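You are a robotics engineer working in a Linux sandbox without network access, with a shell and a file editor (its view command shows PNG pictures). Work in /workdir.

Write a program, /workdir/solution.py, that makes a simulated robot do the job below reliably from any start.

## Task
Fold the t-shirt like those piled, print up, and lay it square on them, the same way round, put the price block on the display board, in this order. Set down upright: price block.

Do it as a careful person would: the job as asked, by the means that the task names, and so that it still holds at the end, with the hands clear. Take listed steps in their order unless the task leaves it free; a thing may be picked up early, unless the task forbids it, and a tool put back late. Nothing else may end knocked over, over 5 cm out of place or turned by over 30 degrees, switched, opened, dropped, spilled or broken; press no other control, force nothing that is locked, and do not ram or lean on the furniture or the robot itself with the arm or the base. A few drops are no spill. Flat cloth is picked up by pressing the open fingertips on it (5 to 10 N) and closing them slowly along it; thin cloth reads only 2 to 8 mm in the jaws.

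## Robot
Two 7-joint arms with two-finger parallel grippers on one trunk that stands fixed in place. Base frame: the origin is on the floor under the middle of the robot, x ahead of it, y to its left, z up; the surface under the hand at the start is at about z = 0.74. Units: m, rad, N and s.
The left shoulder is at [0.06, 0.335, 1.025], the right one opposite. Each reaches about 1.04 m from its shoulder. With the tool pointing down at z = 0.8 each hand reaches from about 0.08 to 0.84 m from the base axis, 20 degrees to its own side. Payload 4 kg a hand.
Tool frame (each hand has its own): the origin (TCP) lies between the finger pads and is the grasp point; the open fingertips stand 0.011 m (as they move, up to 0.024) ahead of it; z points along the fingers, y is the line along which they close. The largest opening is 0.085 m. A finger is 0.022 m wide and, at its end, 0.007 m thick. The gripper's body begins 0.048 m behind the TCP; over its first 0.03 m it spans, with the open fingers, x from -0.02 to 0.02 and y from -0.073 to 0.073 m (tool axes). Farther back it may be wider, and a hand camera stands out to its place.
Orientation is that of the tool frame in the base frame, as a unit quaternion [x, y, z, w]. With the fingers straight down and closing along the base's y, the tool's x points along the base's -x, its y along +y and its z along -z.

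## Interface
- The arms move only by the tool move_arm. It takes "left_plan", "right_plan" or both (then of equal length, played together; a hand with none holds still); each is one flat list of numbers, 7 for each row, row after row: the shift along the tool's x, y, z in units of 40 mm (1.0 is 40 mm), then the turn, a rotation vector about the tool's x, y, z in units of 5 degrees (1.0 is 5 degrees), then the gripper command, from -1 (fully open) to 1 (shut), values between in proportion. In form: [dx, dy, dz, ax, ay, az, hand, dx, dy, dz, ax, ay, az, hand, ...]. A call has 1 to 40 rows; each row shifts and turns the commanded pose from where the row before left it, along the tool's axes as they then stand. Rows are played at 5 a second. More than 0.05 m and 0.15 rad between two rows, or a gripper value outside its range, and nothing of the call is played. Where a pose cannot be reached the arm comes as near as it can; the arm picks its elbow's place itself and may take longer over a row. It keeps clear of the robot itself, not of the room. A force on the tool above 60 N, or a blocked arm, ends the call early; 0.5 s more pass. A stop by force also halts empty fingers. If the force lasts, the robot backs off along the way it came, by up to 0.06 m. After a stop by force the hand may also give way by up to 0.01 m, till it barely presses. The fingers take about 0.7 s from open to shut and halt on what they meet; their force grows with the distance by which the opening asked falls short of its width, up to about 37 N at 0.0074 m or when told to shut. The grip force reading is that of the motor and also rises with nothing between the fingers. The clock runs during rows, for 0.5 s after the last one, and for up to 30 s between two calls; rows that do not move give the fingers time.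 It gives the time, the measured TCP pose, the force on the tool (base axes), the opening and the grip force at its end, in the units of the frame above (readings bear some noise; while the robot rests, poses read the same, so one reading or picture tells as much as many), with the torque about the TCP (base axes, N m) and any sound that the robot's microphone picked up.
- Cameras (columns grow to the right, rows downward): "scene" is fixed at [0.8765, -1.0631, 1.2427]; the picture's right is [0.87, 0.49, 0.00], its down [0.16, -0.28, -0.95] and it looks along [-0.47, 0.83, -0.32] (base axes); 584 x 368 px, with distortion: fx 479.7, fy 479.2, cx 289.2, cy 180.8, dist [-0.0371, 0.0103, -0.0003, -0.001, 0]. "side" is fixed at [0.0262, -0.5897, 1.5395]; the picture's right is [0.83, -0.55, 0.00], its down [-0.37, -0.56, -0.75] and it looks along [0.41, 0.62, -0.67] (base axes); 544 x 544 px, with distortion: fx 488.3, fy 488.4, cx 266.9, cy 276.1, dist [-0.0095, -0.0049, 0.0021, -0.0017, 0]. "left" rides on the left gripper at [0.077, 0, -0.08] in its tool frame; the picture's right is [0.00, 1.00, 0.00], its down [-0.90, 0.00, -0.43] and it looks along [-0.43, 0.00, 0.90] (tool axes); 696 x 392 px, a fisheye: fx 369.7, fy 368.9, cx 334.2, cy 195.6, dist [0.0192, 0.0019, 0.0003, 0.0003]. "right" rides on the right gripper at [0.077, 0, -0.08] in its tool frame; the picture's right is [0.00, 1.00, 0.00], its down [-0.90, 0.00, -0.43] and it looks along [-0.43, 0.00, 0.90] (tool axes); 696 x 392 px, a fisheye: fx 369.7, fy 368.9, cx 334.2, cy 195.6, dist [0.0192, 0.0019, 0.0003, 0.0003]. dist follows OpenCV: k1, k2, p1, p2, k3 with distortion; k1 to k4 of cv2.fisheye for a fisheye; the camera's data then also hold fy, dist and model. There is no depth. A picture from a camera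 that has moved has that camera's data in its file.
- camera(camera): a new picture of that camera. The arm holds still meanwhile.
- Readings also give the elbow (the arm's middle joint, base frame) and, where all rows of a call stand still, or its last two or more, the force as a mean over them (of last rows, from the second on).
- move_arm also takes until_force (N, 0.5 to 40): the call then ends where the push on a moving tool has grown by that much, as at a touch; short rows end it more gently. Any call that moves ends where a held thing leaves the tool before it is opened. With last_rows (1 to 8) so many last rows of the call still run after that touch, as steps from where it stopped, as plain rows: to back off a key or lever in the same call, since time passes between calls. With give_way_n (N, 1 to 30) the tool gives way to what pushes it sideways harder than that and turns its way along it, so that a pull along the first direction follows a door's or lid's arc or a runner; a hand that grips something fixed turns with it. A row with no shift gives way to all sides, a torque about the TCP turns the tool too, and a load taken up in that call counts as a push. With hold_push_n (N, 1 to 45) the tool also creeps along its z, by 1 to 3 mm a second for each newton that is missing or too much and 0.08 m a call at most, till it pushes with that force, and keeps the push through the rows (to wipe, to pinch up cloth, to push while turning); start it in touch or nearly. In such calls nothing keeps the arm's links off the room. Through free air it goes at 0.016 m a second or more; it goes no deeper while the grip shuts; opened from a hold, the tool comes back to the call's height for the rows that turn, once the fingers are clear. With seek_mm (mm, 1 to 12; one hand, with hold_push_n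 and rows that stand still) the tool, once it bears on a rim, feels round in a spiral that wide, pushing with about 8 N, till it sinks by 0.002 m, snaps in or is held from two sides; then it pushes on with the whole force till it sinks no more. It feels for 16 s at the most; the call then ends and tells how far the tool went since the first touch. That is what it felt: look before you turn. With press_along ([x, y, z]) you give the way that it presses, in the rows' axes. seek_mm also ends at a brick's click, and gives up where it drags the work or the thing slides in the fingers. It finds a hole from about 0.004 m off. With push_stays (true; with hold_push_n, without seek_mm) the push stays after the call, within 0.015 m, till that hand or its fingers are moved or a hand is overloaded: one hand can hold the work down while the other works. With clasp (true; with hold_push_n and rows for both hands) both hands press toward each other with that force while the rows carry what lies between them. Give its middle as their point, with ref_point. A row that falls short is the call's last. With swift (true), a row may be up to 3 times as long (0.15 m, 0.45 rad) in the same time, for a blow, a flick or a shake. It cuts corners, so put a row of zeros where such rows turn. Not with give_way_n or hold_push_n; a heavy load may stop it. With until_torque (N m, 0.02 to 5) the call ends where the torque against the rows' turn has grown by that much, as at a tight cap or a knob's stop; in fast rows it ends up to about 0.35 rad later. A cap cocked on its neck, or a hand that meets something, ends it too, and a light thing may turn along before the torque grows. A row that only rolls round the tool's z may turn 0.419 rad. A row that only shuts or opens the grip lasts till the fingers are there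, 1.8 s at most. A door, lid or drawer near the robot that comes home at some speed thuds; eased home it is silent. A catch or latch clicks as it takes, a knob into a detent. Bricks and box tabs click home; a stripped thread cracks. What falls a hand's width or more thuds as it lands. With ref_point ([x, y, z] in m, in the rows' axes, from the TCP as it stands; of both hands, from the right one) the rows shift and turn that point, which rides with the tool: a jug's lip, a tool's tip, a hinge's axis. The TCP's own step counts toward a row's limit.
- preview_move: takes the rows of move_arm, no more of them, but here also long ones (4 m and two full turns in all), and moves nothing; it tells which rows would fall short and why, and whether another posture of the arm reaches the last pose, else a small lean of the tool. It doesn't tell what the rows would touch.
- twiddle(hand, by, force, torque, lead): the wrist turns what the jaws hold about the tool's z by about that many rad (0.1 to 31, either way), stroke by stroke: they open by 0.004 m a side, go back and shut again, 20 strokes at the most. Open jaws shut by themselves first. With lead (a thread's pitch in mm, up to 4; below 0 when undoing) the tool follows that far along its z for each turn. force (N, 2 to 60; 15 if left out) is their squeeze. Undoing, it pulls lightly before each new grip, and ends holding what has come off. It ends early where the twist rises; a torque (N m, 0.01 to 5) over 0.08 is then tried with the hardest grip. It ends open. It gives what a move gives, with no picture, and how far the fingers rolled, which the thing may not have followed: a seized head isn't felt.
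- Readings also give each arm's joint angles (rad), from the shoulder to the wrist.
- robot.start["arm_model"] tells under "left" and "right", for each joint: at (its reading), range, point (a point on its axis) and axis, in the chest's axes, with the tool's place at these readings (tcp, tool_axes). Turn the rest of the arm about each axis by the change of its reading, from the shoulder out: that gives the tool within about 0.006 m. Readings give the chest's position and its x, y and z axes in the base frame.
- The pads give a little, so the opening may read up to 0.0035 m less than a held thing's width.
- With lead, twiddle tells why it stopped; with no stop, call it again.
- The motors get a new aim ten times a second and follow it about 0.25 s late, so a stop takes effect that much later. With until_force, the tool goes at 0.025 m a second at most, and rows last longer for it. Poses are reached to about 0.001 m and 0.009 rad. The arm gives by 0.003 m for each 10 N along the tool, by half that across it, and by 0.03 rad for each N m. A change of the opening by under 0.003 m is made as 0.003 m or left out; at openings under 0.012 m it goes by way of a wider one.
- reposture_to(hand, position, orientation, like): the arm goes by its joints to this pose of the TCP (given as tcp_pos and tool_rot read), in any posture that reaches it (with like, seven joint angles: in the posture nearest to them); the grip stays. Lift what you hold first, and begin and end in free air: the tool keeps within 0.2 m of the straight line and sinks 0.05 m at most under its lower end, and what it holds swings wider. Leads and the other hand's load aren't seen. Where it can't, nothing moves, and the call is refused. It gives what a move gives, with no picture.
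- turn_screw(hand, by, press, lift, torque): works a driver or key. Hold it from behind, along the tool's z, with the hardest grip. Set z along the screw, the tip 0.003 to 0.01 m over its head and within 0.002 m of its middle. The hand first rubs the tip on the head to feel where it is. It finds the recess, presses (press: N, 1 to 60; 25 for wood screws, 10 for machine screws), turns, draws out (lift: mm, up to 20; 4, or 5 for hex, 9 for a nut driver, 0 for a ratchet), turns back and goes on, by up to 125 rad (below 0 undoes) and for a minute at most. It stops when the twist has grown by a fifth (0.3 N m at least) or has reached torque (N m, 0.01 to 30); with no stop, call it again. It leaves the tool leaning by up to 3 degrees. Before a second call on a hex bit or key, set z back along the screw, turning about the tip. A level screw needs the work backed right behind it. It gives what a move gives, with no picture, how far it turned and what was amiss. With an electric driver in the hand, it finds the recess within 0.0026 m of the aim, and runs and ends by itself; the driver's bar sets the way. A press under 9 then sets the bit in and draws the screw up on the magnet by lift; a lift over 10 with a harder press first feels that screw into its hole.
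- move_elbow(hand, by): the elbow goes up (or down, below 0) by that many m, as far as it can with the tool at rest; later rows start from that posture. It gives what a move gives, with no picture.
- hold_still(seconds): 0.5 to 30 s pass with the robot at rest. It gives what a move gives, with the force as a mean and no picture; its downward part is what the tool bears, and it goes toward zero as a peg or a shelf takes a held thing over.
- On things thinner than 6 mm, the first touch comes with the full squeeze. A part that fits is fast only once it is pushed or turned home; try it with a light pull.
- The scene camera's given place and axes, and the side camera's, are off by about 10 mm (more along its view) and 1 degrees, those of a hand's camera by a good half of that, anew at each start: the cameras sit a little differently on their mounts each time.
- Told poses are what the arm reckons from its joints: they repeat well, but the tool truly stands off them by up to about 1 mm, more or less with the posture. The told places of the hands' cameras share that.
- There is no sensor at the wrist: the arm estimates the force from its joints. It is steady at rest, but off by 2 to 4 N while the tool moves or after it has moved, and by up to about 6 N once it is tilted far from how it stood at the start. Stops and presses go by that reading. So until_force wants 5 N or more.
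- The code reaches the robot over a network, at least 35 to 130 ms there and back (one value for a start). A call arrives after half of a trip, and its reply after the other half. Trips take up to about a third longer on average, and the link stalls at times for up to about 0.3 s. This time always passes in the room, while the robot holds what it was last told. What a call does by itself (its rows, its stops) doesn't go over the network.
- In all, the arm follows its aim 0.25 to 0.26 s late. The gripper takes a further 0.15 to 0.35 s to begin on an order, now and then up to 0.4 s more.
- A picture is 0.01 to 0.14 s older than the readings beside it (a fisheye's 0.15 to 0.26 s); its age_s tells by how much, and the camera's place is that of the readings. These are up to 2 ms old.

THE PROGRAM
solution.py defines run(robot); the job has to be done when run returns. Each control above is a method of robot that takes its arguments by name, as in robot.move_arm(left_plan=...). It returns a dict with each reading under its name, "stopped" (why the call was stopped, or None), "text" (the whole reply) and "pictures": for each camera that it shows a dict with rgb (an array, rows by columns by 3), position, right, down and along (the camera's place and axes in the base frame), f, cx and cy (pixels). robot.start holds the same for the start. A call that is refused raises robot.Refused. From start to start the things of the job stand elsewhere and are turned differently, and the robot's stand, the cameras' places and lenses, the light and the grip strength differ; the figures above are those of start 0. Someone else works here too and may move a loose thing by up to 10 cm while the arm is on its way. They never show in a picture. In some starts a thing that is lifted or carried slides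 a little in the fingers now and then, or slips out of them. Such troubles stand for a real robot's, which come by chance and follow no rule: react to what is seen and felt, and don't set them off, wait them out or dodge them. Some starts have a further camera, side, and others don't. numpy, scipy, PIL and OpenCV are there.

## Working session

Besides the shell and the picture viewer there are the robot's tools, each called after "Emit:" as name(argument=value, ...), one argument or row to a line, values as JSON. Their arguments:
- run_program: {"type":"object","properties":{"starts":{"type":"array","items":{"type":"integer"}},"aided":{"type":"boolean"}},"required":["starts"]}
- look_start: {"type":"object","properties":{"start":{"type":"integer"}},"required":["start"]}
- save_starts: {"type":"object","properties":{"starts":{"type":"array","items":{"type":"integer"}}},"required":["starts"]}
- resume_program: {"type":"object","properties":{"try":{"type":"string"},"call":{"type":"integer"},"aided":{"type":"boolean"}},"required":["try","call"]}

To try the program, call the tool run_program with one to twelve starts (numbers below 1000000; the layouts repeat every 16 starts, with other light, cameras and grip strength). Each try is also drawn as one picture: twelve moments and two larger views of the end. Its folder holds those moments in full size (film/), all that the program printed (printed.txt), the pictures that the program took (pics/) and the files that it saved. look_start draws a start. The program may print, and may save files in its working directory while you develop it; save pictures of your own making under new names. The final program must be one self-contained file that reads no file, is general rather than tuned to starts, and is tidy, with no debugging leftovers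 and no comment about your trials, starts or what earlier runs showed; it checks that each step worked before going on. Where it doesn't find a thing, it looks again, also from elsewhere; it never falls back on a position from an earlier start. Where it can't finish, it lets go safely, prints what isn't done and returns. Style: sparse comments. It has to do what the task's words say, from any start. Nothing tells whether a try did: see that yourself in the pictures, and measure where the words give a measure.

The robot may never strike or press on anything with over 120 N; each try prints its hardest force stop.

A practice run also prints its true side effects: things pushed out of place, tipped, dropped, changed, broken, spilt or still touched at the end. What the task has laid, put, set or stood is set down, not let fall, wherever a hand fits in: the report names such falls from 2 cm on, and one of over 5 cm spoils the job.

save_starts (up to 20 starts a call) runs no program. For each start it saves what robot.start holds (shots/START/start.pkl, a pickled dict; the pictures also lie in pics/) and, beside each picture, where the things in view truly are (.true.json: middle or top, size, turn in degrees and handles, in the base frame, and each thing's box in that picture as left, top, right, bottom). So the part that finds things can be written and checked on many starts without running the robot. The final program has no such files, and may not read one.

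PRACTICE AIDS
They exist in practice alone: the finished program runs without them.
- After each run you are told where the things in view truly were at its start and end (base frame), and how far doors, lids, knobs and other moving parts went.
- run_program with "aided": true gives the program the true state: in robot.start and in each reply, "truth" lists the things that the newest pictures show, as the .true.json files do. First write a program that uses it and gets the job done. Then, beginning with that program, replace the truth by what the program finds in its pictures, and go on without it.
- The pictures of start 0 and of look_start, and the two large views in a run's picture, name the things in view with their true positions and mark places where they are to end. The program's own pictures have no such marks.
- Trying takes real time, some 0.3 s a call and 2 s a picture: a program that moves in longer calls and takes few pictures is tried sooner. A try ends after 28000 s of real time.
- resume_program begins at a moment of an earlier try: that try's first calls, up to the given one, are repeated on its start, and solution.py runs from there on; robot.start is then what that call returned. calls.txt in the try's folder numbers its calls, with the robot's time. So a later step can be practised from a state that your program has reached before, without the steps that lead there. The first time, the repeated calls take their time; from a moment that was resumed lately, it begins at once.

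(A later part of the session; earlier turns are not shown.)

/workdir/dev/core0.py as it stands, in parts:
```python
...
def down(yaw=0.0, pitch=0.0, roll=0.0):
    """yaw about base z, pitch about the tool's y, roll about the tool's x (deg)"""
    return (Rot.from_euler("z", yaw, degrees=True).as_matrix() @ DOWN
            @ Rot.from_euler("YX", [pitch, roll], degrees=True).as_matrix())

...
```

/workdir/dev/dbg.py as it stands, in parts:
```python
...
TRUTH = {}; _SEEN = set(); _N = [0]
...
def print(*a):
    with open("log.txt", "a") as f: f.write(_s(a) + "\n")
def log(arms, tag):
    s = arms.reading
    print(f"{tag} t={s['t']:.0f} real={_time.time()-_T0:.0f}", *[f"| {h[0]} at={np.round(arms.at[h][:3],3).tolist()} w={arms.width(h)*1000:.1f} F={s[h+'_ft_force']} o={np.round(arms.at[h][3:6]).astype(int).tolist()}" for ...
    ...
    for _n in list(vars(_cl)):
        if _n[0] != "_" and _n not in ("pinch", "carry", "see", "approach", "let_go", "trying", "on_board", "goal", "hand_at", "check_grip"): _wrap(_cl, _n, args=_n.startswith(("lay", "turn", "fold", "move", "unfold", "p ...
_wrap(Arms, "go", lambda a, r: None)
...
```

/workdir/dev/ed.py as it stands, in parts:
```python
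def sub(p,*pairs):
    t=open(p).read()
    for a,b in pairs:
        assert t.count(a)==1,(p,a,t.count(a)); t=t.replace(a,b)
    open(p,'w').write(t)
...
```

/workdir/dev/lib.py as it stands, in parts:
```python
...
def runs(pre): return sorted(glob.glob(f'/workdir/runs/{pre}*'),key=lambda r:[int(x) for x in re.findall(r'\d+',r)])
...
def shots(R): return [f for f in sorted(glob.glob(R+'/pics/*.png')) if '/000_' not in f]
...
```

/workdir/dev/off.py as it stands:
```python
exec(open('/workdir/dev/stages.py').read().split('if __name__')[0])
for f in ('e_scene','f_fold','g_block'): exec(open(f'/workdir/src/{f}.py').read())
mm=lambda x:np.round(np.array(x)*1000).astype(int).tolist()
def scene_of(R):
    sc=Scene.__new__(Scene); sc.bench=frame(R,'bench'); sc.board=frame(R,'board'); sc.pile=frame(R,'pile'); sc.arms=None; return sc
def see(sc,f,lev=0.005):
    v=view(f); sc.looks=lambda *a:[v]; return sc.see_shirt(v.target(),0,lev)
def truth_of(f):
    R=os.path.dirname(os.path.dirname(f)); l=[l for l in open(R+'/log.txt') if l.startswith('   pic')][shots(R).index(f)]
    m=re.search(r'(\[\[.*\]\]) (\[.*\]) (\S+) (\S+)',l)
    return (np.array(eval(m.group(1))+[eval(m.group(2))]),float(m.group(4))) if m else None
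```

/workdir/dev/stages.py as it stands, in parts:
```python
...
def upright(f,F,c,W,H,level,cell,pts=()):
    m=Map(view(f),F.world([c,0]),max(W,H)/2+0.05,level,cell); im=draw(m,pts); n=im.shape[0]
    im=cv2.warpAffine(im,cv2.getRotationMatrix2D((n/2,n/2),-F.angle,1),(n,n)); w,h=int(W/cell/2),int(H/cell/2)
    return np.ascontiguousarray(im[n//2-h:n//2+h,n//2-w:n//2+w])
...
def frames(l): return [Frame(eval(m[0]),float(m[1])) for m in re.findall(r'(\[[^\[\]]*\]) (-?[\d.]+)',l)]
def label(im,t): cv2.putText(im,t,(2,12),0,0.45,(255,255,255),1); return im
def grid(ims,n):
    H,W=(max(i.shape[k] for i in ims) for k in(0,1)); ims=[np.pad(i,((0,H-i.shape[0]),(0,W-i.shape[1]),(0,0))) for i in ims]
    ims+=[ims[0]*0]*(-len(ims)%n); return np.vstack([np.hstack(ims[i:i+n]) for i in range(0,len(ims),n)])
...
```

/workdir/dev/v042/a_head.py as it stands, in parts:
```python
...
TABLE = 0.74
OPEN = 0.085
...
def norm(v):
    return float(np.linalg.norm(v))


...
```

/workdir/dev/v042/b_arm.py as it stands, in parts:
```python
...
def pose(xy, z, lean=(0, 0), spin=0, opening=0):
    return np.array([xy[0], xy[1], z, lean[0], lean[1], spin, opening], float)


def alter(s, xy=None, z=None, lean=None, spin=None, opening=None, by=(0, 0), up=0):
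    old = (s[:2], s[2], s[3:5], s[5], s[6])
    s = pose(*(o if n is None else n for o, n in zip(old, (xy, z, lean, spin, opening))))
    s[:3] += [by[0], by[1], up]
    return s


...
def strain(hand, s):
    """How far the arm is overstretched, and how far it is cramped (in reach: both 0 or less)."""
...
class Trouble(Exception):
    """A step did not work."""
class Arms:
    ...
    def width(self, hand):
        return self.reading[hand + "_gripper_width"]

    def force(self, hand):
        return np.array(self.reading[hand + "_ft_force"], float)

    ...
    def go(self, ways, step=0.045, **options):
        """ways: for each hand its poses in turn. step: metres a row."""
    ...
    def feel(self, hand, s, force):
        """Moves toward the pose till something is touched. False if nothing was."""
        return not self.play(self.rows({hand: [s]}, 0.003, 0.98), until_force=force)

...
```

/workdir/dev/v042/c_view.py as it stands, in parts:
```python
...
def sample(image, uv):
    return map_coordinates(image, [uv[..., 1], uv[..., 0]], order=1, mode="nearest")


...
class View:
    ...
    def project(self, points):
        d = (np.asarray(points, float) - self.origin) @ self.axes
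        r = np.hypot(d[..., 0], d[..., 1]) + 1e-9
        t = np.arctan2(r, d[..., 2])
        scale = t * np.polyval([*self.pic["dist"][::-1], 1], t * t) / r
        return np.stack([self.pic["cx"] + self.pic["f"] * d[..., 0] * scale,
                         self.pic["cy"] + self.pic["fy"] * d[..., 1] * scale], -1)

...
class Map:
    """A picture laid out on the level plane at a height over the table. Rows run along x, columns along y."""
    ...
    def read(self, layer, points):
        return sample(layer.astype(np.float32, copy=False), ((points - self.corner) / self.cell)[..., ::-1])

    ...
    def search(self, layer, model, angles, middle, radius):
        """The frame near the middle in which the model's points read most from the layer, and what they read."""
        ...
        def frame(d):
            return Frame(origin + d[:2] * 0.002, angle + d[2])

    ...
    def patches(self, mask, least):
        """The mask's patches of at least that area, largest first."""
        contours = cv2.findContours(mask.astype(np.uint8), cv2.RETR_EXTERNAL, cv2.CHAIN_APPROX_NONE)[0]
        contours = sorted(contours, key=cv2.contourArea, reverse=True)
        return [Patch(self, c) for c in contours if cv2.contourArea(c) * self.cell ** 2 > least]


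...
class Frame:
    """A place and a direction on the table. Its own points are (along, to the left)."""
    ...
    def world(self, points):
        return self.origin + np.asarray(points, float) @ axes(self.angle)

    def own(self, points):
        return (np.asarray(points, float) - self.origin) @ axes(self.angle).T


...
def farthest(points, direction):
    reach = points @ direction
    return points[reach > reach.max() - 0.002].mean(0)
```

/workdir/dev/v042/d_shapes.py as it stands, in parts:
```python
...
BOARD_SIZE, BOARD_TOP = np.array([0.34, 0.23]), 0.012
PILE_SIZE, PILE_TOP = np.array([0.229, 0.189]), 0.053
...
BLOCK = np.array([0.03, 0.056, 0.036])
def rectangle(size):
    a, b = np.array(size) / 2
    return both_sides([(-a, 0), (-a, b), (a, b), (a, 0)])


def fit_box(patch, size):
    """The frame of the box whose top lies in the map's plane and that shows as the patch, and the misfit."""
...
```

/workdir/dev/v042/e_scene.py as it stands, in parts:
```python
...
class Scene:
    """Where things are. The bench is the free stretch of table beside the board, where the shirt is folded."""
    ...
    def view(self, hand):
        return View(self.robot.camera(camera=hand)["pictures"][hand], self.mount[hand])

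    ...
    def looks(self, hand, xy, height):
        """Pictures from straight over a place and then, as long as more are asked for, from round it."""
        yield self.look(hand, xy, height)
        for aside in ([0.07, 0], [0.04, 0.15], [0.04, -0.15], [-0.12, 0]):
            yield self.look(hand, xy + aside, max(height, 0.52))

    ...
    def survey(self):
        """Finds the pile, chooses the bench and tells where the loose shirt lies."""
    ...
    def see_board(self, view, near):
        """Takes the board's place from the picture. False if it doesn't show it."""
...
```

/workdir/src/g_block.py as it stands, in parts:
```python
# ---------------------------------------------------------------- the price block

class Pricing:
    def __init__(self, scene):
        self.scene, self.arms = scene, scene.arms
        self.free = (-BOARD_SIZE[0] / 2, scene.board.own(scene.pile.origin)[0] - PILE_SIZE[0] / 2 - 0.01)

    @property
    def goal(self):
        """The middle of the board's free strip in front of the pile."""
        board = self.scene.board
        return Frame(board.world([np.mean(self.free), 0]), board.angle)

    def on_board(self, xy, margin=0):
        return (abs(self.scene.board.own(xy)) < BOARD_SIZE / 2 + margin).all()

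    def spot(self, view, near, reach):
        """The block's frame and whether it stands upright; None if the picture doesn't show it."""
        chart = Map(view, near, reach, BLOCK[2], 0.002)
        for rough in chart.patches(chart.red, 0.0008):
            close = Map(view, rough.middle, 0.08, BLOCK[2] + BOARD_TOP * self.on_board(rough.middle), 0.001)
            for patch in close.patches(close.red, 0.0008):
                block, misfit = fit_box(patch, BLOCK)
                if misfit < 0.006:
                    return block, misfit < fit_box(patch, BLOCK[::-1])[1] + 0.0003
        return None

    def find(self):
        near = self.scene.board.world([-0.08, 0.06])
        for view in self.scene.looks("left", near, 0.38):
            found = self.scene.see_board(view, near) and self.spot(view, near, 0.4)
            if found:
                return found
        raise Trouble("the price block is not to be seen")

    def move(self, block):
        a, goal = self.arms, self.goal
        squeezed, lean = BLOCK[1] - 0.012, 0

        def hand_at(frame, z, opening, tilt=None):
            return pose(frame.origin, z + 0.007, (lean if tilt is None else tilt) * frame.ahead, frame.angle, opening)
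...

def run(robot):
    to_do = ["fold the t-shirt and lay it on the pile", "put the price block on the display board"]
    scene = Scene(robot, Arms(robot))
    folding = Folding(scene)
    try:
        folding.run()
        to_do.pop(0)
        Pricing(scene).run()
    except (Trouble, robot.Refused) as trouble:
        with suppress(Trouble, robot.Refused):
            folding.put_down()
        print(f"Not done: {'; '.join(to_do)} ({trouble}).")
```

Emit:
run_program(
  starts=[0,6,7],
  aided=true,
)

```text
start 0: the program ran to its end; ended at 309 s after 189 calls; force stops 0; side effects: tee price tipped; picture: runs/046_start0/film.png
truly, at the start (base frame, m): yellow t-shirt middle [0.53, -0.367, 0.772], its own corners (two of the hem, then the upper outer ends) [[0.456, -0.396, 0.741], [0.523, -0.366, 0.741], [0.608, -0.445, 0.741], [0.454, -0.311, 0.741]], the middle of its top edge [0.617, -0.363, 0.745], 20% lying open; price block middle [0.403, 0.467, 0.758], turned -84.0 degrees; display board top [0.376, 0.209, 0.752], turned -74.0 degrees; folded yellow t-shirt middle [0.534, 0.253, 0.783], turned -73.0 degrees; folded yellow t-shirt middle [0.536, 0.256, 0.762], turned -74.0 degrees; display board middle [0.501, 0.245, 0.746], turned -74.0 degrees
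truly, at the end (base frame, m): yellow t-shirt middle [0.53, -0.367, 0.772], its own corners (two of the hem, then the upper outer ends) [[0.456, -0.396, 0.741], [0.523, -0.366, 0.741], [0.608, -0.445, 0.741], [0.454, -0.311, 0.741]], the middle of its top edge [0.617, -0.363, 0.745], 20% lying open; price block middle [0.401, 0.463, 0.755], turned -84.0 degrees; display board top [0.376, 0.209, 0.752], turned -74.0 degrees; folded yellow t-shirt middle [0.536, 0.254, 0.783], turned -74.0 degrees; folded yellow t-shirt middle [0.536, 0.256, 0.762], turned -74.0 degrees; display board middle [0.501, 0.245, 0.746], turned -74.0 degrees

start 6: the program ran to its end; ended at 254 s after 155 calls; force stops 0; side effects: tee price tipped; picture: runs/046_start6/film.png
truly, at the start (base frame, m): yellow t-shirt middle [0.707, -0.388, 0.772], its own corners (two of the hem, then the upper outer ends) [[0.63, -0.367, 0.741], [0.701, -0.383, 0.741], [0.722, -0.497, 0.741], [0.679, -0.298, 0.741]], the middle of its top edge [0.779, -0.436, 0.745], 20% lying open; price block middle [0.599, 0.504, 0.758], turned -114.0 degrees; display board top [0.57, 0.258, 0.752], turned -95.0 degrees
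truly, at the end (base frame, m): yellow t-shirt middle [0.707, -0.388, 0.772], its own corners (two of the hem, then the upper outer ends) [[0.63, -0.367, 0.741], [0.701, -0.383, 0.741], [0.722, -0.497, 0.741], [0.679, -0.298, 0.741]], the middle of its top edge [0.779, -0.436, 0.745], 20% lying open; price block middle [0.598, 0.503, 0.755], turned -113.0 degrees; display board top [0.57, 0.258, 0.752], turned -95.0 degrees; folded yellow t-shirt middle [0.732, 0.24, 0.783], turned -95.0 degrees; display board middle [0.699, 0.246, 0.746], turned -95.0 degrees; folded yellow t-shirt middle [0.735, 0.243, 0.762], turned -96.0 degrees

start 7: the program ran to its end; ended at 309 s after 197 calls; force stops 0; side effects: none; picture: runs/046_start7/film.png
truly, at the start (base frame, m): yellow t-shirt middle [0.389, -0.446, 0.772], its own corners (two of the hem, then the upper outer ends) [[0.313, -0.467, 0.741], [0.382, -0.444, 0.741], [0.458, -0.532, 0.741], [0.32, -0.382, 0.741]], the middle of its top edge [0.476, -0.451, 0.745], 21% lying open; price block middle [0.358, 0.454, 0.758], turned -83.0 degrees; display board top [0.311, 0.197, 0.752], turned -93.0 degrees; folded yellow t-shirt middle [0.474, 0.187, 0.783], turned -92.0 degrees; folded yellow t-shirt middle [0.477, 0.19, 0.762], turned -94.0 degrees; display board middle [0.441, 0.191, 0.746], turned -93.0 degrees
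truly, at the end (base frame, m): yellow t-shirt middle [0.389, -0.446, 0.772], its own corners (two of the hem, then the upper outer ends) [[0.313, -0.467, 0.741], [0.382, -0.444, 0.741], [0.458, -0.532, 0.741], [0.32, -0.382, 0.741]], the middle of its top edge [0.476, -0.451, 0.745], 21% lying open; price block middle [0.356, 0.455, 0.758], turned -84.0 degrees; display board top [0.311, 0.192, 0.752], turned -92.0 degrees; folded yellow t-shirt middle [0.474, 0.184, 0.783], turned -91.0 degrees; display board middle [0.441, 0.188, 0.746], turned -92.0 degrees; folded yellow t-shirt middle [0.477, 0.188, 0.762], turned -93.0 degrees
```

```bash
cd /workdir && cat > dev/blk.sh <<'E'
for d in runs/$1_start*; do echo; echo == $d; grep "DROP\|FAILED\|Trouble in m\|Not done\|   true\|^width\|Error" $d/log.txt | sed -E "s/ *true (\[[^]]*\]).*'tilt': ([0-9]+).*/\1t\2/; s/Trouble in move (.{12}).*/<\1>/; s/width /w/" | tr '\n' ' ' | sed 's/DROP/\nDROP/g'; done
E
bash dev/blk.sh 046
```

```text
== runs/046_start0
[-0.033, 0.243]t0 
DROP at 0.168 [-0.033, 0.242]t0 w0.056 <imitated sli> [-0.138, 0.193]t90 w0.056 <stopped in r> [-0.108, 0.024]t90 w0.056 w0.056 [-0.135, -0.002]t90 [-0.134, -0.003]t90 w0.056 w0.056 
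DROP at 0.107 [-0.035, 0.238]t90 w0.056 <imitated sli> [-0.117, 0.14]t94 w0.061 w0.06 [-0.135, 0.0]t90 [-0.135, 0.001]t90 w0.056 w0.056 
DROP at 0.107 [-0.037, 0.238]t90 w0.056 <imitated sli> [-0.15, 0.143]t90 w0.056 w0.056 [-0.136, -0.002]t90 [-0.136, -0.003]t90 w0.056 w0.056 
DROP at 0.092 [-0.037, 0.24]t90 w0.056 <imitated sli> [-0.171, 0.149]t90 w0.056 w0.056 [-0.138, -0.003]t90 [-0.138, -0.003]t90 w0.056 w0.056 
DROP at 0.082 [-0.038, 0.239]t90 w0.056 <imitated sli> [-0.168, 0.143]t93 w0.061 w0.059 [-0.134, 0.001]t90 [-0.134, 0.0]t90 w0.056 w0.056 
DROP at 0.078 [-0.036, 0.237]t90 w0.056 <imitated sli> [-0.115, 0.1]t90 w0.056 w0.056 [-0.135, -0.002]t90 [-0.134, -0.002]t90 w0.056 w0.056 
== runs/046_start6
[-0.125, 0.247]t0 
DROP at 0.173 [-0.125, 0.247]t0 w0.056 <imitated sli> [-0.116, 0.174]t0 w0.056 w0.056 [-0.129, -0.0]t0 [-0.128, -0.0]t0 w0.056 w0.056 
DROP at 0.115 [-0.126, 0.246]t0 w0.056 <imitated sli> [-0.124, 0.138]t15 w0.064 w0.064 [-0.127, 0.006]t0 [-0.127, 0.006]t0 w0.056 w0.056 
DROP at 0.107 [-0.122, 0.243]t0 w0.056 <imitated sli> [-0.12, 0.147]t90 w0.056 w0.056 [-0.133, 0.001]t90 [-0.133, 0.0]t90 w0.056 w0.056 
DROP at 0.093 [-0.127, 0.246]t90 w0.056 <imitated sli> [-0.135, 0.142]t90 w0.061 w0.061 [-0.126, 0.005]t90 [-0.126, 0.005]t90 w0.056 w0.056 
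DROP at 0.091 [-0.126, 0.245]t90 w0.056 <imitated sli> [-0.194, 0.138]t90 w0.056 w0.056 [-0.131, 0.001]t90 [-0.13, 0.002]t90 w0.056 w0.056 
DROP at 0.071 [-0.128, 0.247]t90 w0.056 <imitated sli> [-0.131, 0.091]t90 w0.056 w0.056 [-0.133, 0.001]t90 [-0.133, 0.001]t90 w0.056 w0.056 
== runs/046_start7
[-0.096, 0.255]t0 
DROP at 0.169 [-0.096, 0.255]t0 w0.056 <imitated sli> [-0.112, 0.201]t0 w0.056 w0.056 [-0.131, -0.0]t0 [-0.131, -0.0]t0 w0.056 w0.056 
DROP at 0.107 [-0.101, 0.257]t0 w0.056 <imitated sli> [-0.127, 0.135]t15 w0.063 w0.063 [-0.125, 0.005]t0 [-0.125, 0.005]t0 w0.056 w0.056 
DROP at 0.101 [-0.099, 0.257]t0 w0.056 <imitated sli> [-0.118, 0.156]t0 w0.056 w0.056 [-0.13, 0.0]t0 [-0.13, -0.0]t0 w0.056 w0.056 
DROP at 0.093 [-0.1, 0.257]t0 w0.056 <imitated sli> [-0.12, 0.131]t15 w0.065 <stopped in r> [-0.121, 0.154]t0 w0.056 w0.056 [-0.136, 0.012]t0 [-0.135, 0.01]t0 w0.056 w0.056 
DROP at 0.091 [-0.099, 0.257]t0 w0.056 <imitated sli> [-0.134, 0.124]t17 w0.061 <stopped in r> [-0.155, 0.133]t14 w0.06 w0.06 [-0.125, 0.0]t0 [-0.124, 0.0]t0 w0.056 w0.056 
DROP at 0.078 [-0.097, 0.266]t0 w0.056 <imitated sli> [-0.127, 0.108]t0 w0.056 w0.056 [-0.132, 0.001]t0 [-0.132, 0.001]t0 w0.056 w0.056 
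```

```bash
cd /workdir && cat > dev/bl.py <<'E'
exec(open('/workdir/dev/off.py').read())
def cases(R):
    """(picture, tilt, kind, board) for each look at the block"""
    files=shots(R); k=0; out=[]; tilt=0; pend=None
    for l in open(R+'/log.txt'):
        if l.startswith('   pic'): f=files[k] if k<len(files) else None; k+=1
        elif l.startswith('spot'): out.append([f,tilt,'close',frames(l)[0]])
        elif l.startswith('   true'):
            tilt=int(re.search(r"'tilt': (\d+)",l).group(1)); out[-1][1:3]=[tilt,'far']
    return out
if __name__=='__main__' and len(sys.argv)==1:
  ims=[]
  for R in ['/workdir/runs/046_start0','/workdir/runs/046_start6','/workdir/runs/045_start7']:
    C=cases(R); up=[c for c in C if c[1]<45]; dn=[c for c in C if c[1]>45]
    for f,t,kind,F in up[-3:]+dn[:5]:
        v=view(f); uv=v.project([*F.origin,0.765]).astype(int); r=45 if kind=='far' else 130
        im=np.pad(cv2.imread(f),((200,200),(200,200),(0,0)))[uv[1]+200-r:uv[1]+200+r,uv[0]+200-r:uv[0]+200+r]
        ims.append(label(cv2.resize(im,(190,190),interpolation=cv2.INTER_CUBIC),f'{t} {kind}'))
  cv2.imwrite('/tmp/tb.jpg',grid(ims,8))
E
python3 dev/bl.py
```

```text
(no output)
```

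View /tmp/tb.jpg

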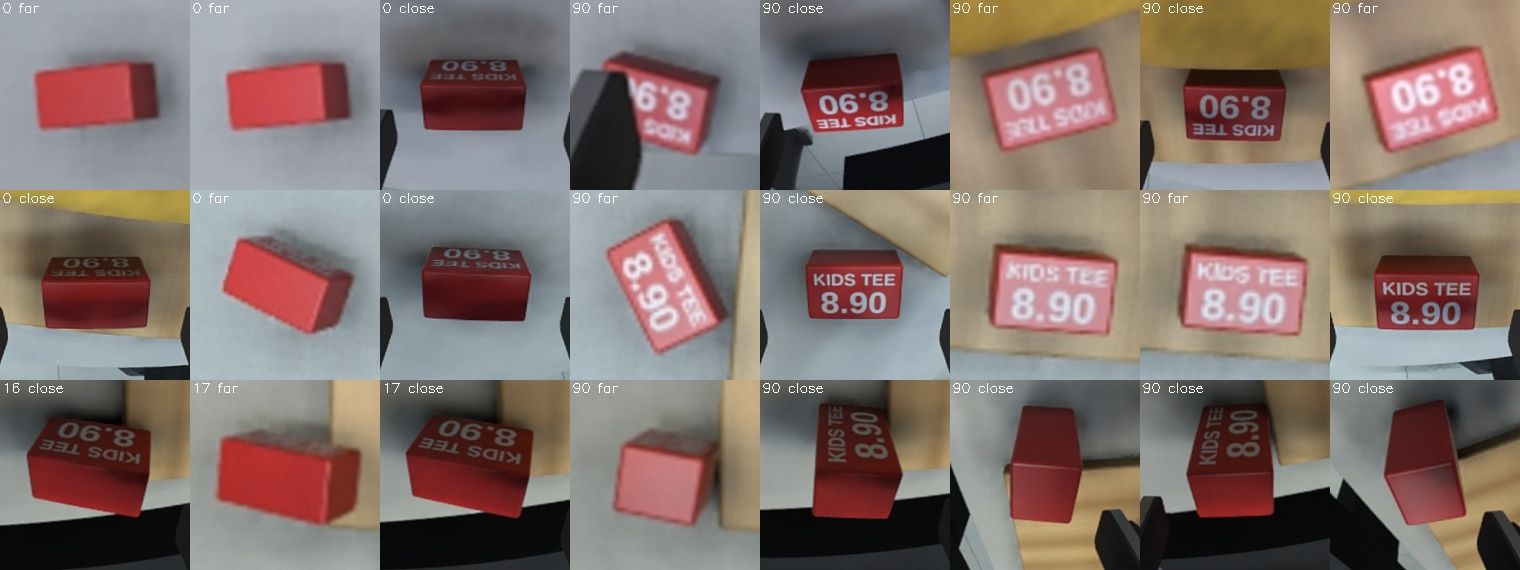

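```bash
cd /workdir && sed -n 80,135p src/c_view.py; grep -n "class Frame" -A18 src/*.py | cut -d- -f3-; cat > /tmp/h.py <<'E'
import sys; sys.argv.append('x')
exec(open('/workdir/dev/bl.py').read())
def inkp(view, block, level):
    along = np.arange(-0.022, 0.0221, 0.001)
    xy = block.world(np.stack(np.meshgrid(along, np.arange(-0.018, 0.018, 0.0005), indexing="ij"), -1))
    uv = view.project(np.dstack([xy, np.full(xy.shape[:2], TABLE + level)]))
    red, green = (sample(view.rgb[..., c].astype(float), uv) for c in (0, 1))
    strokes = cv2.GaussianBlur(green,(0,0),1.2,sigmaY=0.5) - cv2.GaussianBlur(green,(0,0),8,sigmaY=0.5)
    return strokes.std(1) / red.mean()
res=[];ims=[]
for R in runs('045')+runs('046'):
    sc=scene_of(R)
    for f,t,kind,F in cases(R):
        if '045_start7' in R and t>45: continue
        on=(abs(sc.board.own(F.origin))<BOARD_SIZE/2).all()
        p=inkp(view(f),F,BLOCK[2]+BOARD_TOP*on)
        res.append((t>45,kind,np.median(p[12:33]),np.percentile(p[12:33],30),f))
        if t>45: ims.append(np.hstack([np.clip(p*1500,0,255),[255*(kind=='far')]]))
for k in('far','close'):
  for t in (0,1):
    for j in (2,3):
      v=sorted(r[j] for r in res if r[0]==t and r[1]==k); print(k,t,len(v),np.round(v[:3]+v[-4:],3))
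cv2.imwrite('/tmp/tb.jpg',cv2.resize(np.array(ims).T,None,fx=10,fy=6,interpolation=0))
E
python3 /tmp/h.py
```

```text
        r, g, b = cv2.split(cv2.GaussianBlur(self.rgb, (0, 0), 0.001 / cell) + 0.01)
        self.warmth = 1 - b / np.minimum(r, 1.25 * g)
        self.red = np.minimum(r - g, r - 2 * g + b) > 0.06 + 0.16 * r
        self.print = self.tidy((b > 1.35 * r) & (b > 0.5))
        self.cloth = self.tidy((self.warmth > 0.36) & (r > 0.15) & (g > 0.5 * r))
        self.yellow = self.cloth & (self.warmth > 0.52)
        self.hidden = self.grow(self.tidy((np.maximum(r, b) < 0.4) & ~self.cloth, 0.008), 0.008)

    def disc(self, size):
        n = 2 * int(round(size / self.cell / 2)) + 1
        return cv2.getStructuringElement(cv2.MORPH_ELLIPSE, (n, n))

    def tidy(self, mask, size=0.003):
        return cv2.morphologyEx(mask.astype(np.uint8), cv2.MORPH_OPEN, self.disc(size)) > 0

    def grow(self, mask, by):
        return cv2.dilate(mask.astype(np.uint8), self.disc(2 * by)) > 0

    def print_on_cloth(self):
        return self.grow(self.print & self.grow(self.cloth, 0.03), 0.005)

    def read(self, layer, points):
        return sample(layer.astype(np.float32, copy=False), ((points - self.corner) / self.cell)[..., ::-1])

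    def seams(self):
        """How much darker than its surroundings the cloth is."""
        light = self.rgb[..., 0] + self.rgb[..., 1] + 0.01
        fine, coarse = (cv2.GaussianBlur(light, (0, 0), s / self.cell) for s in (0.001, 0.004))
        dark = np.clip(1 - fine / coarse, 0, 0.12) * self.cloth * ~self.hidden
        return cv2.GaussianBlur(dark, (0, 0), 0.002 / self.cell)

    def search(self, layer, model, angles, middle, radius):
        """The frame near the middle in which the model's points read most from the layer, and what they read."""
        layer = layer.astype(np.float32)
        allowed = np.linalg.norm(self.xy - middle, axis=2) < radius
        half = int(np.linalg.norm(model, axis=1).max() / self.cell) + 2
        found = []
        for angle in angles:
            kernel = np.zeros((2 * half + 1, 2 * half + 1), np.float32)
            np.add.at(kernel, tuple(np.round(model @ axes(angle) / self.cell).astype(int).T + half), 1)
            score = cv2.filter2D(layer, -1, kernel, borderType=cv2.BORDER_CONSTANT) * allowed
            found.append((score.max(), angle, *self.xy.reshape(-1, 2)[score.argmax()]))
        _, angle, *origin = max(found)

        def frame(d):
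            return Frame(origin + d[:2] * 0.002, angle + d[2])

        best = minimize(lambda d: -self.read(layer, frame(d).world(model)).mean(), np.zeros(3), method="Nelder-Mead",
                        bounds=[(-5, 5)] * 3, options={"initial_simplex": np.eye(4, 3), "xatol": 0.1})
        return frame(best.x), -best.fun

    def patches(self, mask, least):
        """The mask's patches of at least that area, largest first."""
        contours = cv2.findContours(mask.astype(np.uint8), cv2.RETR_EXTERNAL, cv2.CHAIN_APPROX_NONE)[0]
        contours = sorted(contours, key=cv2.contourArea, reverse=True)
        return [Patch(self, c) for c in contours if cv2.contourArea(c) * self.cell ** 2 > least]
src/c_view.py:179:class Frame:
    """A place and a direction on the table. Its own points are (along, to the left)."""

    def __init__(self, origin, angle):
        self.origin, self.angle = np.array(origin, float), float(angle)
        self.ahead, self.left = axes(angle)

    def world(self, points):
        return self.origin + np.asarray(points, float) @ axes(self.angle)

    def own(self, points):
        return (np.asarray(points, float) - self.origin) @ axes(self.angle).T


def both_sides(*lines, spacing=0.006):
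    """Points along the lines and along their mirror images."""
    points = np.concatenate([np.linspace(a, b, int(norm(np.subtract(b, a)) / spacing) + 2)[:-1]
                             for line in lines for a, b in zip(line, line[1:])])
    return np.concatenate([points, points * [1, -1]])
far 0 108 [0.002 0.003 0.003 0.006 0.006 0.007 0.007]
far 0 108 [0.002 0.002 0.002 0.006 0.006 0.007 0.007]
far 1 39 [0.065 0.068 0.069 0.14  0.149 0.16  0.174]
far 1 39 [0.054 0.055 0.055 0.113 0.114 0.115 0.133]
close 0 83 [0.003 0.003 0.003 0.01  0.011 0.011 0.013]
close 0 83 [0.003 0.003 0.003 0.009 0.009 0.009 0.012]
close 1 29 [0.196 0.205 0.205 0.254 0.255 0.255 0.257]
close 1 29 [0.168 0.172 0.177 0.22  0.222 0.222 0.229][ WARN:0@2.870] global loadsave.cpp:1063 imwrite_ Unsupported depth image for selected encoder is fallbacked to CV_8U.
```

View /tmp/tb.jpg

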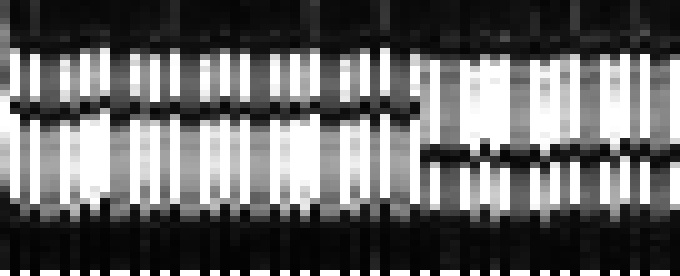

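```bash
cd /workdir && python3 - <<'E'
s=open('src/g_block.py').read()
tail=s[s.index('def run(robot):'):]
open('src/g_block.py','w').write('''# ---------------------------------------------------------------- the price block

def head_side(view, block, level):
    """For a block that lies lettering up, whether its head is ahead (1) or behind (-1); 0 for one that stands."""
    along = np.linspace(-0.009, 0.009, 18)
    xy = block.world(np.stack(np.meshgrid(along, np.arange(-0.018, 0.018, 0.0005), indexing="ij"), -1))
    uv = view.project(np.dstack([xy, np.full(xy.shape[:2], TABLE + level)]))
    red, green = (sample(view.rgb[..., c].astype(float), uv) for c in (0, 1))
    fine, coarse = (cv2.GaussianBlur(green, (0, 0), s, sigmaY=0.5) for s in (1.2, 8))
    ink = (fine - coarse).std(1) / red.mean()
    # The gap between the two lines is nearer to the head.
    return int(np.sign(along[ink.argmin()])) if np.median(ink) > 0.03 else 0


def effort(frame, lean):
    return max(0, *strain("left", pose(frame.origin, 0, lean * frame.ahead, frame.angle, BLOCK[1])))


class Pricing:
    TIPPING = (-25, 45)

    def __init__(self, scene):
        self.scene, self.arms = scene, scene.arms
        self.free = (-BOARD_SIZE[0] / 2, scene.board.own(scene.pile.origin)[0] - PILE_SIZE[0] / 2 - 0.01)

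    def goal(self):
        """The middle of the board's free strip in front of the pile."""
        board = self.scene.board
        return Frame(board.world([np.mean(self.free), 0]), board.angle)

    def tipping_place(self):
        """A place beside the board where the hand has room to tip a fallen block upright."""
        places = (Frame(self.scene.board.world([-0.02, 0.26]), angle) for angle in range(0, -76, -15))
        return min(places, key=lambda place: max(effort(place, 1.3 * lean) for lean in self.TIPPING))

    def on_board(self, xy, margin=0):
        return (abs(self.scene.board.own(xy)) < BOARD_SIZE / 2 + margin).all()

    def spot(self, view, near, reach):
        """The block's frame and the side of its head; None if the picture doesn't show it."""
        chart = Map(view, near, reach, BLOCK[2], 0.002)
        for rough in chart.patches(chart.red, 0.0008):
            close = Map(view, rough.middle, 0.08, BLOCK[2] + BOARD_TOP * self.on_board(rough.middle), 0.001)
            for patch in close.patches(close.red, 0.0008):
                block, misfit = fit_box(patch, BLOCK)
                if misfit < 0.006:
                    return block, head_side(view, block, close.height)
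        return None

    def find(self):
        near = self.scene.board.world([-0.08, 0.06])
        for view in self.scene.looks("left", near, 0.38):
            found = self.scene.see_board(view, near) and self.spot(view, near, 0.4)
            if found:
                return found
        raise Trouble("the price block is not to be seen")

    def hand_at(self, frame, lean, z, opening=BLOCK[1] - 0.012):
        return pose(frame.origin, z + 0.007, lean * frame.ahead, frame.angle, opening)

    def check_grip(self):
        if not -0.006 < self.arms.width("left") - BLOCK[1] < 0.012:
            raise Trouble("the price block is not in the fingers")

    def grip(self, block, lean):
        """Grips the block by its ends, following it if it is moved meanwhile. Tells where it then is."""
        a = self.arms
        for _ in range(5):
            floor = BOARD_TOP * self.on_board(block.origin, 0.047)
            clear = alter(a.at["left"], z=max(a.at["left"][2], 0.13))
            a.go({"left": [clear] + [self.hand_at(block, lean, z, OPEN) for z in (0.12, floor + 0.045, floor + 0.045)]})
            found = self.spot(self.scene.view("left"), block.origin, 0.2)
            if not found:
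                raise Trouble("the price block has been moved")
            before, block = block, found[0]
            if norm(before.origin - block.origin) < 0.012 and abs(before.angle - block.angle) < 45:
                break
        a.go({"left": [self.hand_at(block, lean, floor + z, 0.075) for z in (0.045, 0)] + [self.hand_at(block, lean, floor)] * 4}, 0.02)
        self.check_grip()
        return block

    def move(self, block, to, leans=None):
        """Carries the block round the pile to a place. leans: the hand's as it picks it up and as it sets it down."""
        front = self.goal()
        lean = min((8, 4, 0, -4, -8, 16, 24), key=lambda t: max(effort(block, t), effort(to, t)))
        first, last = leans or (lean, lean)
        block = self.grip(block, first)
        ends = front.own([block.origin, to.origin])
        along, across = farthest(ends, [1, 0])
        aside = np.sign(across) * 0.165
        corners = [[along, max(across, aside, key=abs)], [0.004, aside]] if ends[:, 0].min() < 0.03 and along > 0.015 else []
        corners.sort(key=lambda p: norm(p - ends[0]))
        # High enough for the block to clear the board's edge even when it has slid down to the fingertips.
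        height = BOARD_TOP + BLOCK[2] - 0.005
        way = [*(Frame(front.world(p), to.angle) for p in corners), to]
        self.arms.go({"left": [self.hand_at(block, first, height)] + [self.hand_at(f, last, height) for f in way]}, 0.02)
        self.check_grip()
        self.arms.feel("left", self.hand_at(to, last, BOARD_TOP * self.on_board(to.origin) - 0.004), 6)

    def let_go(self):
        s = alter(self.arms.at["left"], opening=0.078)
        self.arms.go({"left": [s, s, s, alter(s, up=0.04), alter(s, z=max(s[2] + 0.04, 0.17))]}, 0.03)

    def run(self):
        for tries_left in range(8, -1, -1):
            block, head = self.find()
            to = self.tipping_place() if head else self.goal()
            there = norm(block.origin - to.origin) < 0.02
            if there and self.on_board(block.world(rectangle(BLOCK[:2]))):
                return
            if tries_left:
                tipping = head and there and abs(block.angle - to.angle) < 15
                with suppress(Trouble):
                    self.move(block, to, self.TIPPING[::head] if tipping else None)
                self.let_go()
        raise Trouble("the price block would not stand on the board")


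'''+tail)
E
grep -n "def farthest" -A4 src/*.py; cat > /tmp/s.py <<'E'
exec(open('/workdir/dev/off.py').read())
seen={}
for R in runs('040')+runs('032')+runs('029'):
    k=int(R.split('start')[1])%16
    if k in seen: continue
    sc=scene_of(R); P=Pricing(sc); p=P.tipping_place(); seen[k]=1
    print(k,mm(p.origin),p.angle,[mm(strain('left',P.hand_at(p,l,z))) for l in P.TIPPING for z in (0,0.12)])
E
python3 /tmp/s.py
```

```text
src/c_view.py:200:def farthest(points, direction):
src/c_view.py-201-    reach = points @ direction
src/c_view.py-202-    return points[reach > reach.max() - 0.002].mean(0)
src/c_view.py-203-
src/c_view.py-204-
0 [406, 490] -30.0 [[-187, -156], [-130, -178], [-376, 10], [-376, 1]]
1 [618, 374] -45.0 [[-45, -340], [-29, -356], [-227, -124], [-215, -130]]
2 [563, 415] -30.0 [[-80, -305], [-59, -321], [-344, -41], [-337, -48]]
3 [606, 455] -30.0 [[-35, -350], [-20, -365], [-236, -99], [-233, -105]]
5 [526, 553] -15.0 [[-77, -308], [-58, -325], [-336, -49], [-328, -57]]
6 [705, 507] -75.0 [[-22, -363], [-7, -378], [3, -388], [7, -392]]
7 [436, 450] -45.0 [[-191, -156], [-136, -177], [-353, -32], [-345, -40]]
8 [501, 449] -30.0 [[-141, -244], [-92, -262], [-371, -14], [-363, -22]]
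9 [698, 459] -75.0 [[-30, -355], [-15, -370], [-28, -357], [-24, -361]]
11 [574, 512] -15.0 [[-40, -345], [-25, -360], [-330, -55], [-323, -62]]
13 [539, 418] -30.0 [[-104, -281], [-72, -298], [-362, -23], [-354, -31]]
15 [494, 560] -15.0 [[-105, -280], [-74, -297], [-351, -34], [-342, -43]]
4 [479, 342] -60.0 [[-180, -183], [-127, -203], [-336, -49], [-328, -57]]
10 [561, 492] -15.0 [[-56, -329], [-41, -344], [-353, -32], [-344, -41]]
12 [633, 554] -45.0 [[-22, -363], [-7, -378], [-144, -241], [-139, -246]]
14 [560, 934] -30.0 [[112, -497], [124, -509], [71, -456], [75, -460]]
```

```bash
cd /workdir && python3 - <<'E'
import sys; sys.path.insert(0,'dev')
from ed import sub
sub('src/g_block.py',
('''        places = (Frame(self.scene.board.world([-0.02, 0.26]), angle) for angle in range(0, -76, -15))
''','''        places = (Frame(self.scene.board.world([along, side * 0.26]), -side * angle)
                  for side in (1, -1) for along in (-0.02, 0.03, -0.07) for angle in range(0, 76, 15))
'''),
('''    def move(self, block, to, leans=None):
        """Carries the block round the pile to a place. leans: the hand's as it picks it up and as it sets it down."""
        front = self.goal()
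''','''    def round_pile(self, start, end):
        """The corners on the way from one place to another."""
        front = self.goal()

        def way_out(along, across):
            aside = np.sign(across) * 0.165
            return [[along, max(across, aside, key=abs)], [0.004, aside]] if along > 0.015 and abs(across) > 0.11 else []

        start, end = front.own([start, end])
        if start[1] * end[1] > 0 and min(abs(start[1]), abs(end[1])) > 0.15:
            return []
        return [front.world(p) for p in way_out(*start) + way_out(*end)[::-1]]

    def move(self, block, to, leans=None):
        """leans: the hand's as it picks the block up and as it sets it down."""
'''),
('''        ends = front.own([block.origin, to.origin])
        along, across = farthest(ends, [1, 0])
        aside = np.sign(across) * 0.165
        corners = [[along, max(across, aside, key=abs)], [0.004, aside]] if ends[:, 0].min() < 0.03 and along > 0.015 else []
        corners.sort(key=lambda p: norm(p - ends[0]))
''',''),
("[*(Frame(front.world(p), to.angle) for p in corners), to]","[Frame(p, to.angle) for p in self.round_pile(block.origin, to.origin)] + [to]"))
E
python3 /tmp/s.py
cat > dev/var_block.py <<'E'

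def run(robot):
    sc = Scene(robot, Arms(robot)); sc.survey(); a = sc.arms
    P = Pricing(sc)
    for d in (1, -1):
        T = P.tipping_place()
        for _ in range(3):
            with suppress(Trouble): P.move(P.find()[0], T)
            P.let_go()
            if norm(P.find()[0].origin - T.origin) < 0.02: break
        with suppress(Trouble): P.move(T, T, P.TIPPING[::d])
        P.let_go()
        if d > 0:
            with suppress(Trouble): P.move(P.find()[0], P.goal())
            P.let_go()
        print("DROP", d)
        try: P.run()
        except Trouble as e:
            print("FAILED", str(e)); return
_f = Pricing.find
def _find(self):
    r = _f(self)
    t = TRUTH.get("price block"); print("   true", self.scene.board.own(t["centre"][:2]), str({k: v for k, v in t.items() if k in ("centre", "size", "turn", "yaw_deg", "tilt", "upright")}))
    return r
Pricing.find = _find
_go = Arms.go
def _g(self, ways, *a, **k):
    _go(self, ways, *a, **k)
    if abs(self.at["left"][6] - 0.044) < 0.001: print("width", self.width("left"), "F%d" % norm(self.force("left")))
Arms.go = _g
E
sed -i 's/"on_board", "goal"/"on_board", "TIPPING", "round_pile", "goal"/' dev/dbg.py
cp dev/var_block.py dev/var.py; dev/build.sh
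```

```text
0 [406, 490] -30.0 [[-187, -156], [-130, -178], [-376, 10], [-376, 1]]
1 [618, 374] -45.0 [[-45, -340], [-29, -356], [-227, -124], [-215, -130]]
2 [563, 415] -30.0 [[-80, -305], [-59, -321], [-344, -41], [-337, -48]]
3 [606, 455] -30.0 [[-35, -350], [-20, -365], [-236, -99], [-233, -105]]
5 [526, 553] -15.0 [[-77, -308], [-58, -325], [-336, -49], [-328, -57]]
6 [655, 511] -60.0 [[-37, -348], [-21, -364], [-94, -291], [-89, -296]]
7 [436, 450] -45.0 [[-191, -156], [-136, -177], [-353, -32], [-345, -40]]
8 [501, 449] -30.0 [[-141, -244], [-92, -262], [-371, -14], [-363, -22]]
9 [698, 459] -75.0 [[-30, -355], [-15, -370], [-28, -357], [-24, -361]]
11 [574, 512] -15.0 [[-40, -345], [-25, -360], [-330, -55], [-323, -62]]
13 [539, 418] -30.0 [[-104, -281], [-72, -298], [-362, -23], [-354, -31]]
15 [494, 560] -15.0 [[-105, -280], [-74, -297], [-351, -34], [-342, -43]]
4 [479, 342] -60.0 [[-180, -183], [-127, -203], [-336, -49], [-328, -57]]
10 [561, 492] -15.0 [[-56, -329], [-41, -344], [-353, -32], [-344, -41]]
12 [633, 554] -45.0 [[-22, -363], [-7, -378], [-144, -241], [-139, -246]]
14 [423, 432] 75.0 [[-195, -143], [-138, -165], [-374, -11], [-366, -19]]
```

Emit:
run_program(
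  starts=[0,4,6,7,14,9],
  aided=true,
)

```text
start 0: the program ran to its end; ended at 242 s after 111 calls; force stops 0; side effects: none; picture: runs/047_start0/film.png
truly, at the start (base frame, m): yellow t-shirt middle [0.53, -0.367, 0.772], its own corners (two of the hem, then the upper outer ends) [[0.456, -0.396, 0.741], [0.523, -0.366, 0.741], [0.608, -0.445, 0.741], [0.454, -0.311, 0.741]], the middle of its top edge [0.617, -0.363, 0.745], 20% lying open; price block middle [0.403, 0.467, 0.758], turned -84.0 degrees; display board top [0.376, 0.209, 0.752], turned -74.0 degrees; folded yellow t-shirt middle [0.534, 0.253, 0.783], turned -73.0 degrees; folded yellow t-shirt middle [0.536, 0.256, 0.762], turned -74.0 degrees; display board middle [0.501, 0.245, 0.746], turned -74.0 degrees
truly, at the end (base frame, m): yellow t-shirt middle [0.53, -0.367, 0.772], its own corners (two of the hem, then the upper outer ends) [[0.456, -0.396, 0.741], [0.523, -0.366, 0.741], [0.608, -0.445, 0.741], [0.454, -0.311, 0.741]], the middle of its top edge [0.617, -0.363, 0.745], 20% lying open; price block middle [0.376, 0.206, 0.77], turned -74.0 degrees; display board top [0.376, 0.209, 0.752], turned -74.0 degrees; folded yellow t-shirt middle [0.534, 0.252, 0.783], turned -73.0 degrees; display board middle [0.501, 0.245, 0.746], turned -74.0 degrees; folded yellow t-shirt middle [0.536, 0.256, 0.762], turned -74.0 degrees

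start 4: the program ran to its end; ended at 254 s after 110 calls; force stops 0; side effects: none; picture: runs/047_start4/film.png
truly, at the start (base frame, m): yellow t-shirt middle [0.443, -0.579, 0.772], its own corners (two of the hem, then the upper outer ends) [[0.364, -0.569, 0.741], [0.437, -0.575, 0.741], [0.473, -0.685, 0.741], [0.403, -0.493, 0.741]], the middle of its top edge [0.521, -0.617, 0.745], 21% lying open; price block middle [0.411, 0.31, 0.758], turned -92.0 degrees; display board top [0.377, 0.084, 0.752], turned -88.0 degrees; folded yellow t-shirt middle [0.54, 0.087, 0.783], turned -88.0 degrees; display board middle [0.507, 0.088, 0.746], turned -88.0 degrees; folded yellow t-shirt middle [0.543, 0.09, 0.762], turned -89.0 degrees
truly, at the end (base frame, m): yellow t-shirt middle [0.443, -0.579, 0.772], its own corners (two of the hem, then the upper outer ends) [[0.364, -0.569, 0.741], [0.437, -0.575, 0.741], [0.473, -0.685, 0.741], [0.403, -0.493, 0.741]], the middle of its top edge [0.521, -0.617, 0.745], 21% lying open; price block middle [0.377, 0.085, 0.77], turned -88.0 degrees; display board top [0.377, 0.084, 0.752], turned -88.0 degrees; folded yellow t-shirt middle [0.54, 0.087, 0.783], turned -88.0 degrees; display board middle [0.507, 0.088, 0.746], turned -88.0 degrees; folded yellow t-shirt middle [0.543, 0.09, 0.762], turned -89.0 degrees

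start 6: the program ran to its end; ended at 125 s after 64 calls; force stops 0; side effects: none; picture: runs/047_start6/film.png
truly, at the start (base frame, m): yellow t-shirt middle [0.707, -0.388, 0.772], its own corners (two of the hem, then the upper outer ends) [[0.63, -0.367, 0.741], [0.701, -0.383, 0.741], [0.722, -0.497, 0.741], [0.679, -0.298, 0.741]], the middle of its top edge [0.779, -0.436, 0.745], 20% lying open; price block middle [0.599, 0.504, 0.758], turned -114.0 degrees; display board top [0.57, 0.258, 0.752], turned -95.0 degrees
truly, at the end (base frame, m): yellow t-shirt middle [0.707, -0.388, 0.772], its own corners (two of the hem, then the upper outer ends) [[0.63, -0.367, 0.741], [0.701, -0.383, 0.741], [0.722, -0.497, 0.741], [0.679, -0.298, 0.741]], the middle of its top edge [0.779, -0.436, 0.745], 20% lying open; price block middle [0.571, 0.259, 0.77], turned -96.0 degrees; display board top [0.57, 0.258, 0.752], turned -95.0 degrees; folded yellow t-shirt middle [0.732, 0.241, 0.783], turned -95.0 degrees; display board middle [0.699, 0.246, 0.746], turned -95.0 degrees; folded yellow t-shirt middle [0.735, 0.243, 0.762], turned -96.0 degrees

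start 7: the program ran to its end; ended at 225 s after 103 calls; force stops 0; side effects: none; picture: runs/047_start7/film.png
truly, at the start (base frame, m): yellow t-shirt middle [0.389, -0.446, 0.772], its own corners (two of the hem, then the upper outer ends) [[0.313, -0.467, 0.741], [0.382, -0.444, 0.741], [0.458, -0.532, 0.741], [0.32, -0.382, 0.741]], the middle of its top edge [0.476, -0.451, 0.745], 21% lying open; price block middle [0.358, 0.454, 0.758], turned -83.0 degrees; display board top [0.311, 0.197, 0.752], turned -93.0 degrees; folded yellow t-shirt middle [0.474, 0.187, 0.783], turned -92.0 degrees; folded yellow t-shirt middle [0.477, 0.19, 0.762], turned -94.0 degrees; display board middle [0.441, 0.191, 0.746], turned -93.0 degrees
truly, at the end (base frame, m): yellow t-shirt middle [0.389, -0.446, 0.772], its own corners (two of the hem, then the upper outer ends) [[0.313, -0.467, 0.741], [0.382, -0.444, 0.741], [0.458, -0.532, 0.741], [0.32, -0.382, 0.741]], the middle of its top edge [0.476, -0.451, 0.745], 21% lying open; price block middle [0.312, 0.202, 0.77], turned -93.0 degrees; display board top [0.311, 0.197, 0.752], turned -93.0 degrees; folded yellow t-shirt middle [0.474, 0.187, 0.783], turned -92.0 degrees; display board middle [0.441, 0.191, 0.746], turned -93.0 degrees; folded yellow t-shirt middle [0.477, 0.19, 0.762], turned -94.0 degrees

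start 14: the program ran to its end; ended at 225 s after 90 calls; force stops 0; side effects: none; picture: runs/047_start14/film.png
truly, at the start (base frame, m): yellow t-shirt middle [0.518, 0.024, 0.772], its own corners (two of the hem, then the upper outer ends) [[0.447, -0.013, 0.741], [0.51, 0.024, 0.741], [0.603, -0.046, 0.741], [0.436, 0.071, 0.741]], the middle of its top edge [0.604, 0.037, 0.745], 20% lying open; price block middle [0.414, 0.911, 0.758], turned -81.0 degrees; display board top [0.381, 0.712, 0.752], turned -105.0 degrees; folded yellow t-shirt middle [0.539, 0.667, 0.783], turned -105.0 degrees; folded yellow t-shirt middle [0.542, 0.669, 0.762], turned -106.0 degrees; display board middle [0.507, 0.678, 0.746], turned -105.0 degrees
truly, at the end (base frame, m): yellow t-shirt middle [0.518, 0.024, 0.772], its own corners (two of the hem, then the upper outer ends) [[0.447, -0.013, 0.741], [0.51, 0.024, 0.741], [0.603, -0.046, 0.741], [0.436, 0.071, 0.741]], the middle of its top edge [0.604, 0.037, 0.745], 20% lying open; price block middle [0.38, 0.711, 0.77], turned -105.0 degrees; display board top [0.381, 0.712, 0.752], turned -105.0 degrees; folded yellow t-shirt middle [0.539, 0.667, 0.783], turned -105.0 degrees; display board middle [0.507, 0.678, 0.746], turned -105.0 degrees; folded yellow t-shirt middle [0.542, 0.669, 0.762], turned -106.0 degrees

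start 9: the program ran to its end; ended at 204 s after 91 calls; force stops 0; side effects: none; picture: runs/047_start9/film.png
truly, at the start (base frame, m): yellow t-shirt middle [0.601, -0.461, 0.772], its own corners (two of the hem, then the upper outer ends) [[0.522, -0.471, 0.741], [0.594, -0.458, 0.741], [0.656, -0.556, 0.741], [0.541, -0.388, 0.741]], the middle of its top edge [0.686, -0.479, 0.745], 20% lying open; price block middle [0.585, 0.46, 0.758], turned -72.0 degrees; display board top [0.532, 0.229, 0.752], turned -103.0 degrees; folded yellow t-shirt middle [0.691, 0.191, 0.783], turned -102.0 degrees; display board middle [0.659, 0.2, 0.746], turned -103.0 degrees; folded yellow t-shirt middle [0.694, 0.193, 0.762], turned -103.0 degrees
truly, at the end (base frame, m): yellow t-shirt middle [0.601, -0.461, 0.772], its own corners (two of the hem, then the upper outer ends) [[0.522, -0.471, 0.741], [0.594, -0.458, 0.741], [0.656, -0.556, 0.741], [0.541, -0.388, 0.741]], the middle of its top edge [0.686, -0.479, 0.745], 20% lying open; price block middle [0.533, 0.231, 0.77], turned -103.0 degrees; display board top [0.532, 0.229, 0.752], turned -103.0 degrees; folded yellow t-shirt middle [0.691, 0.191, 0.783], turned -102.0 degrees; display board middle [0.659, 0.2, 0.746], turned -103.0 degrees; folded yellow t-shirt middle [0.694, 0.193, 0.762], turned -103.0 degrees
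```

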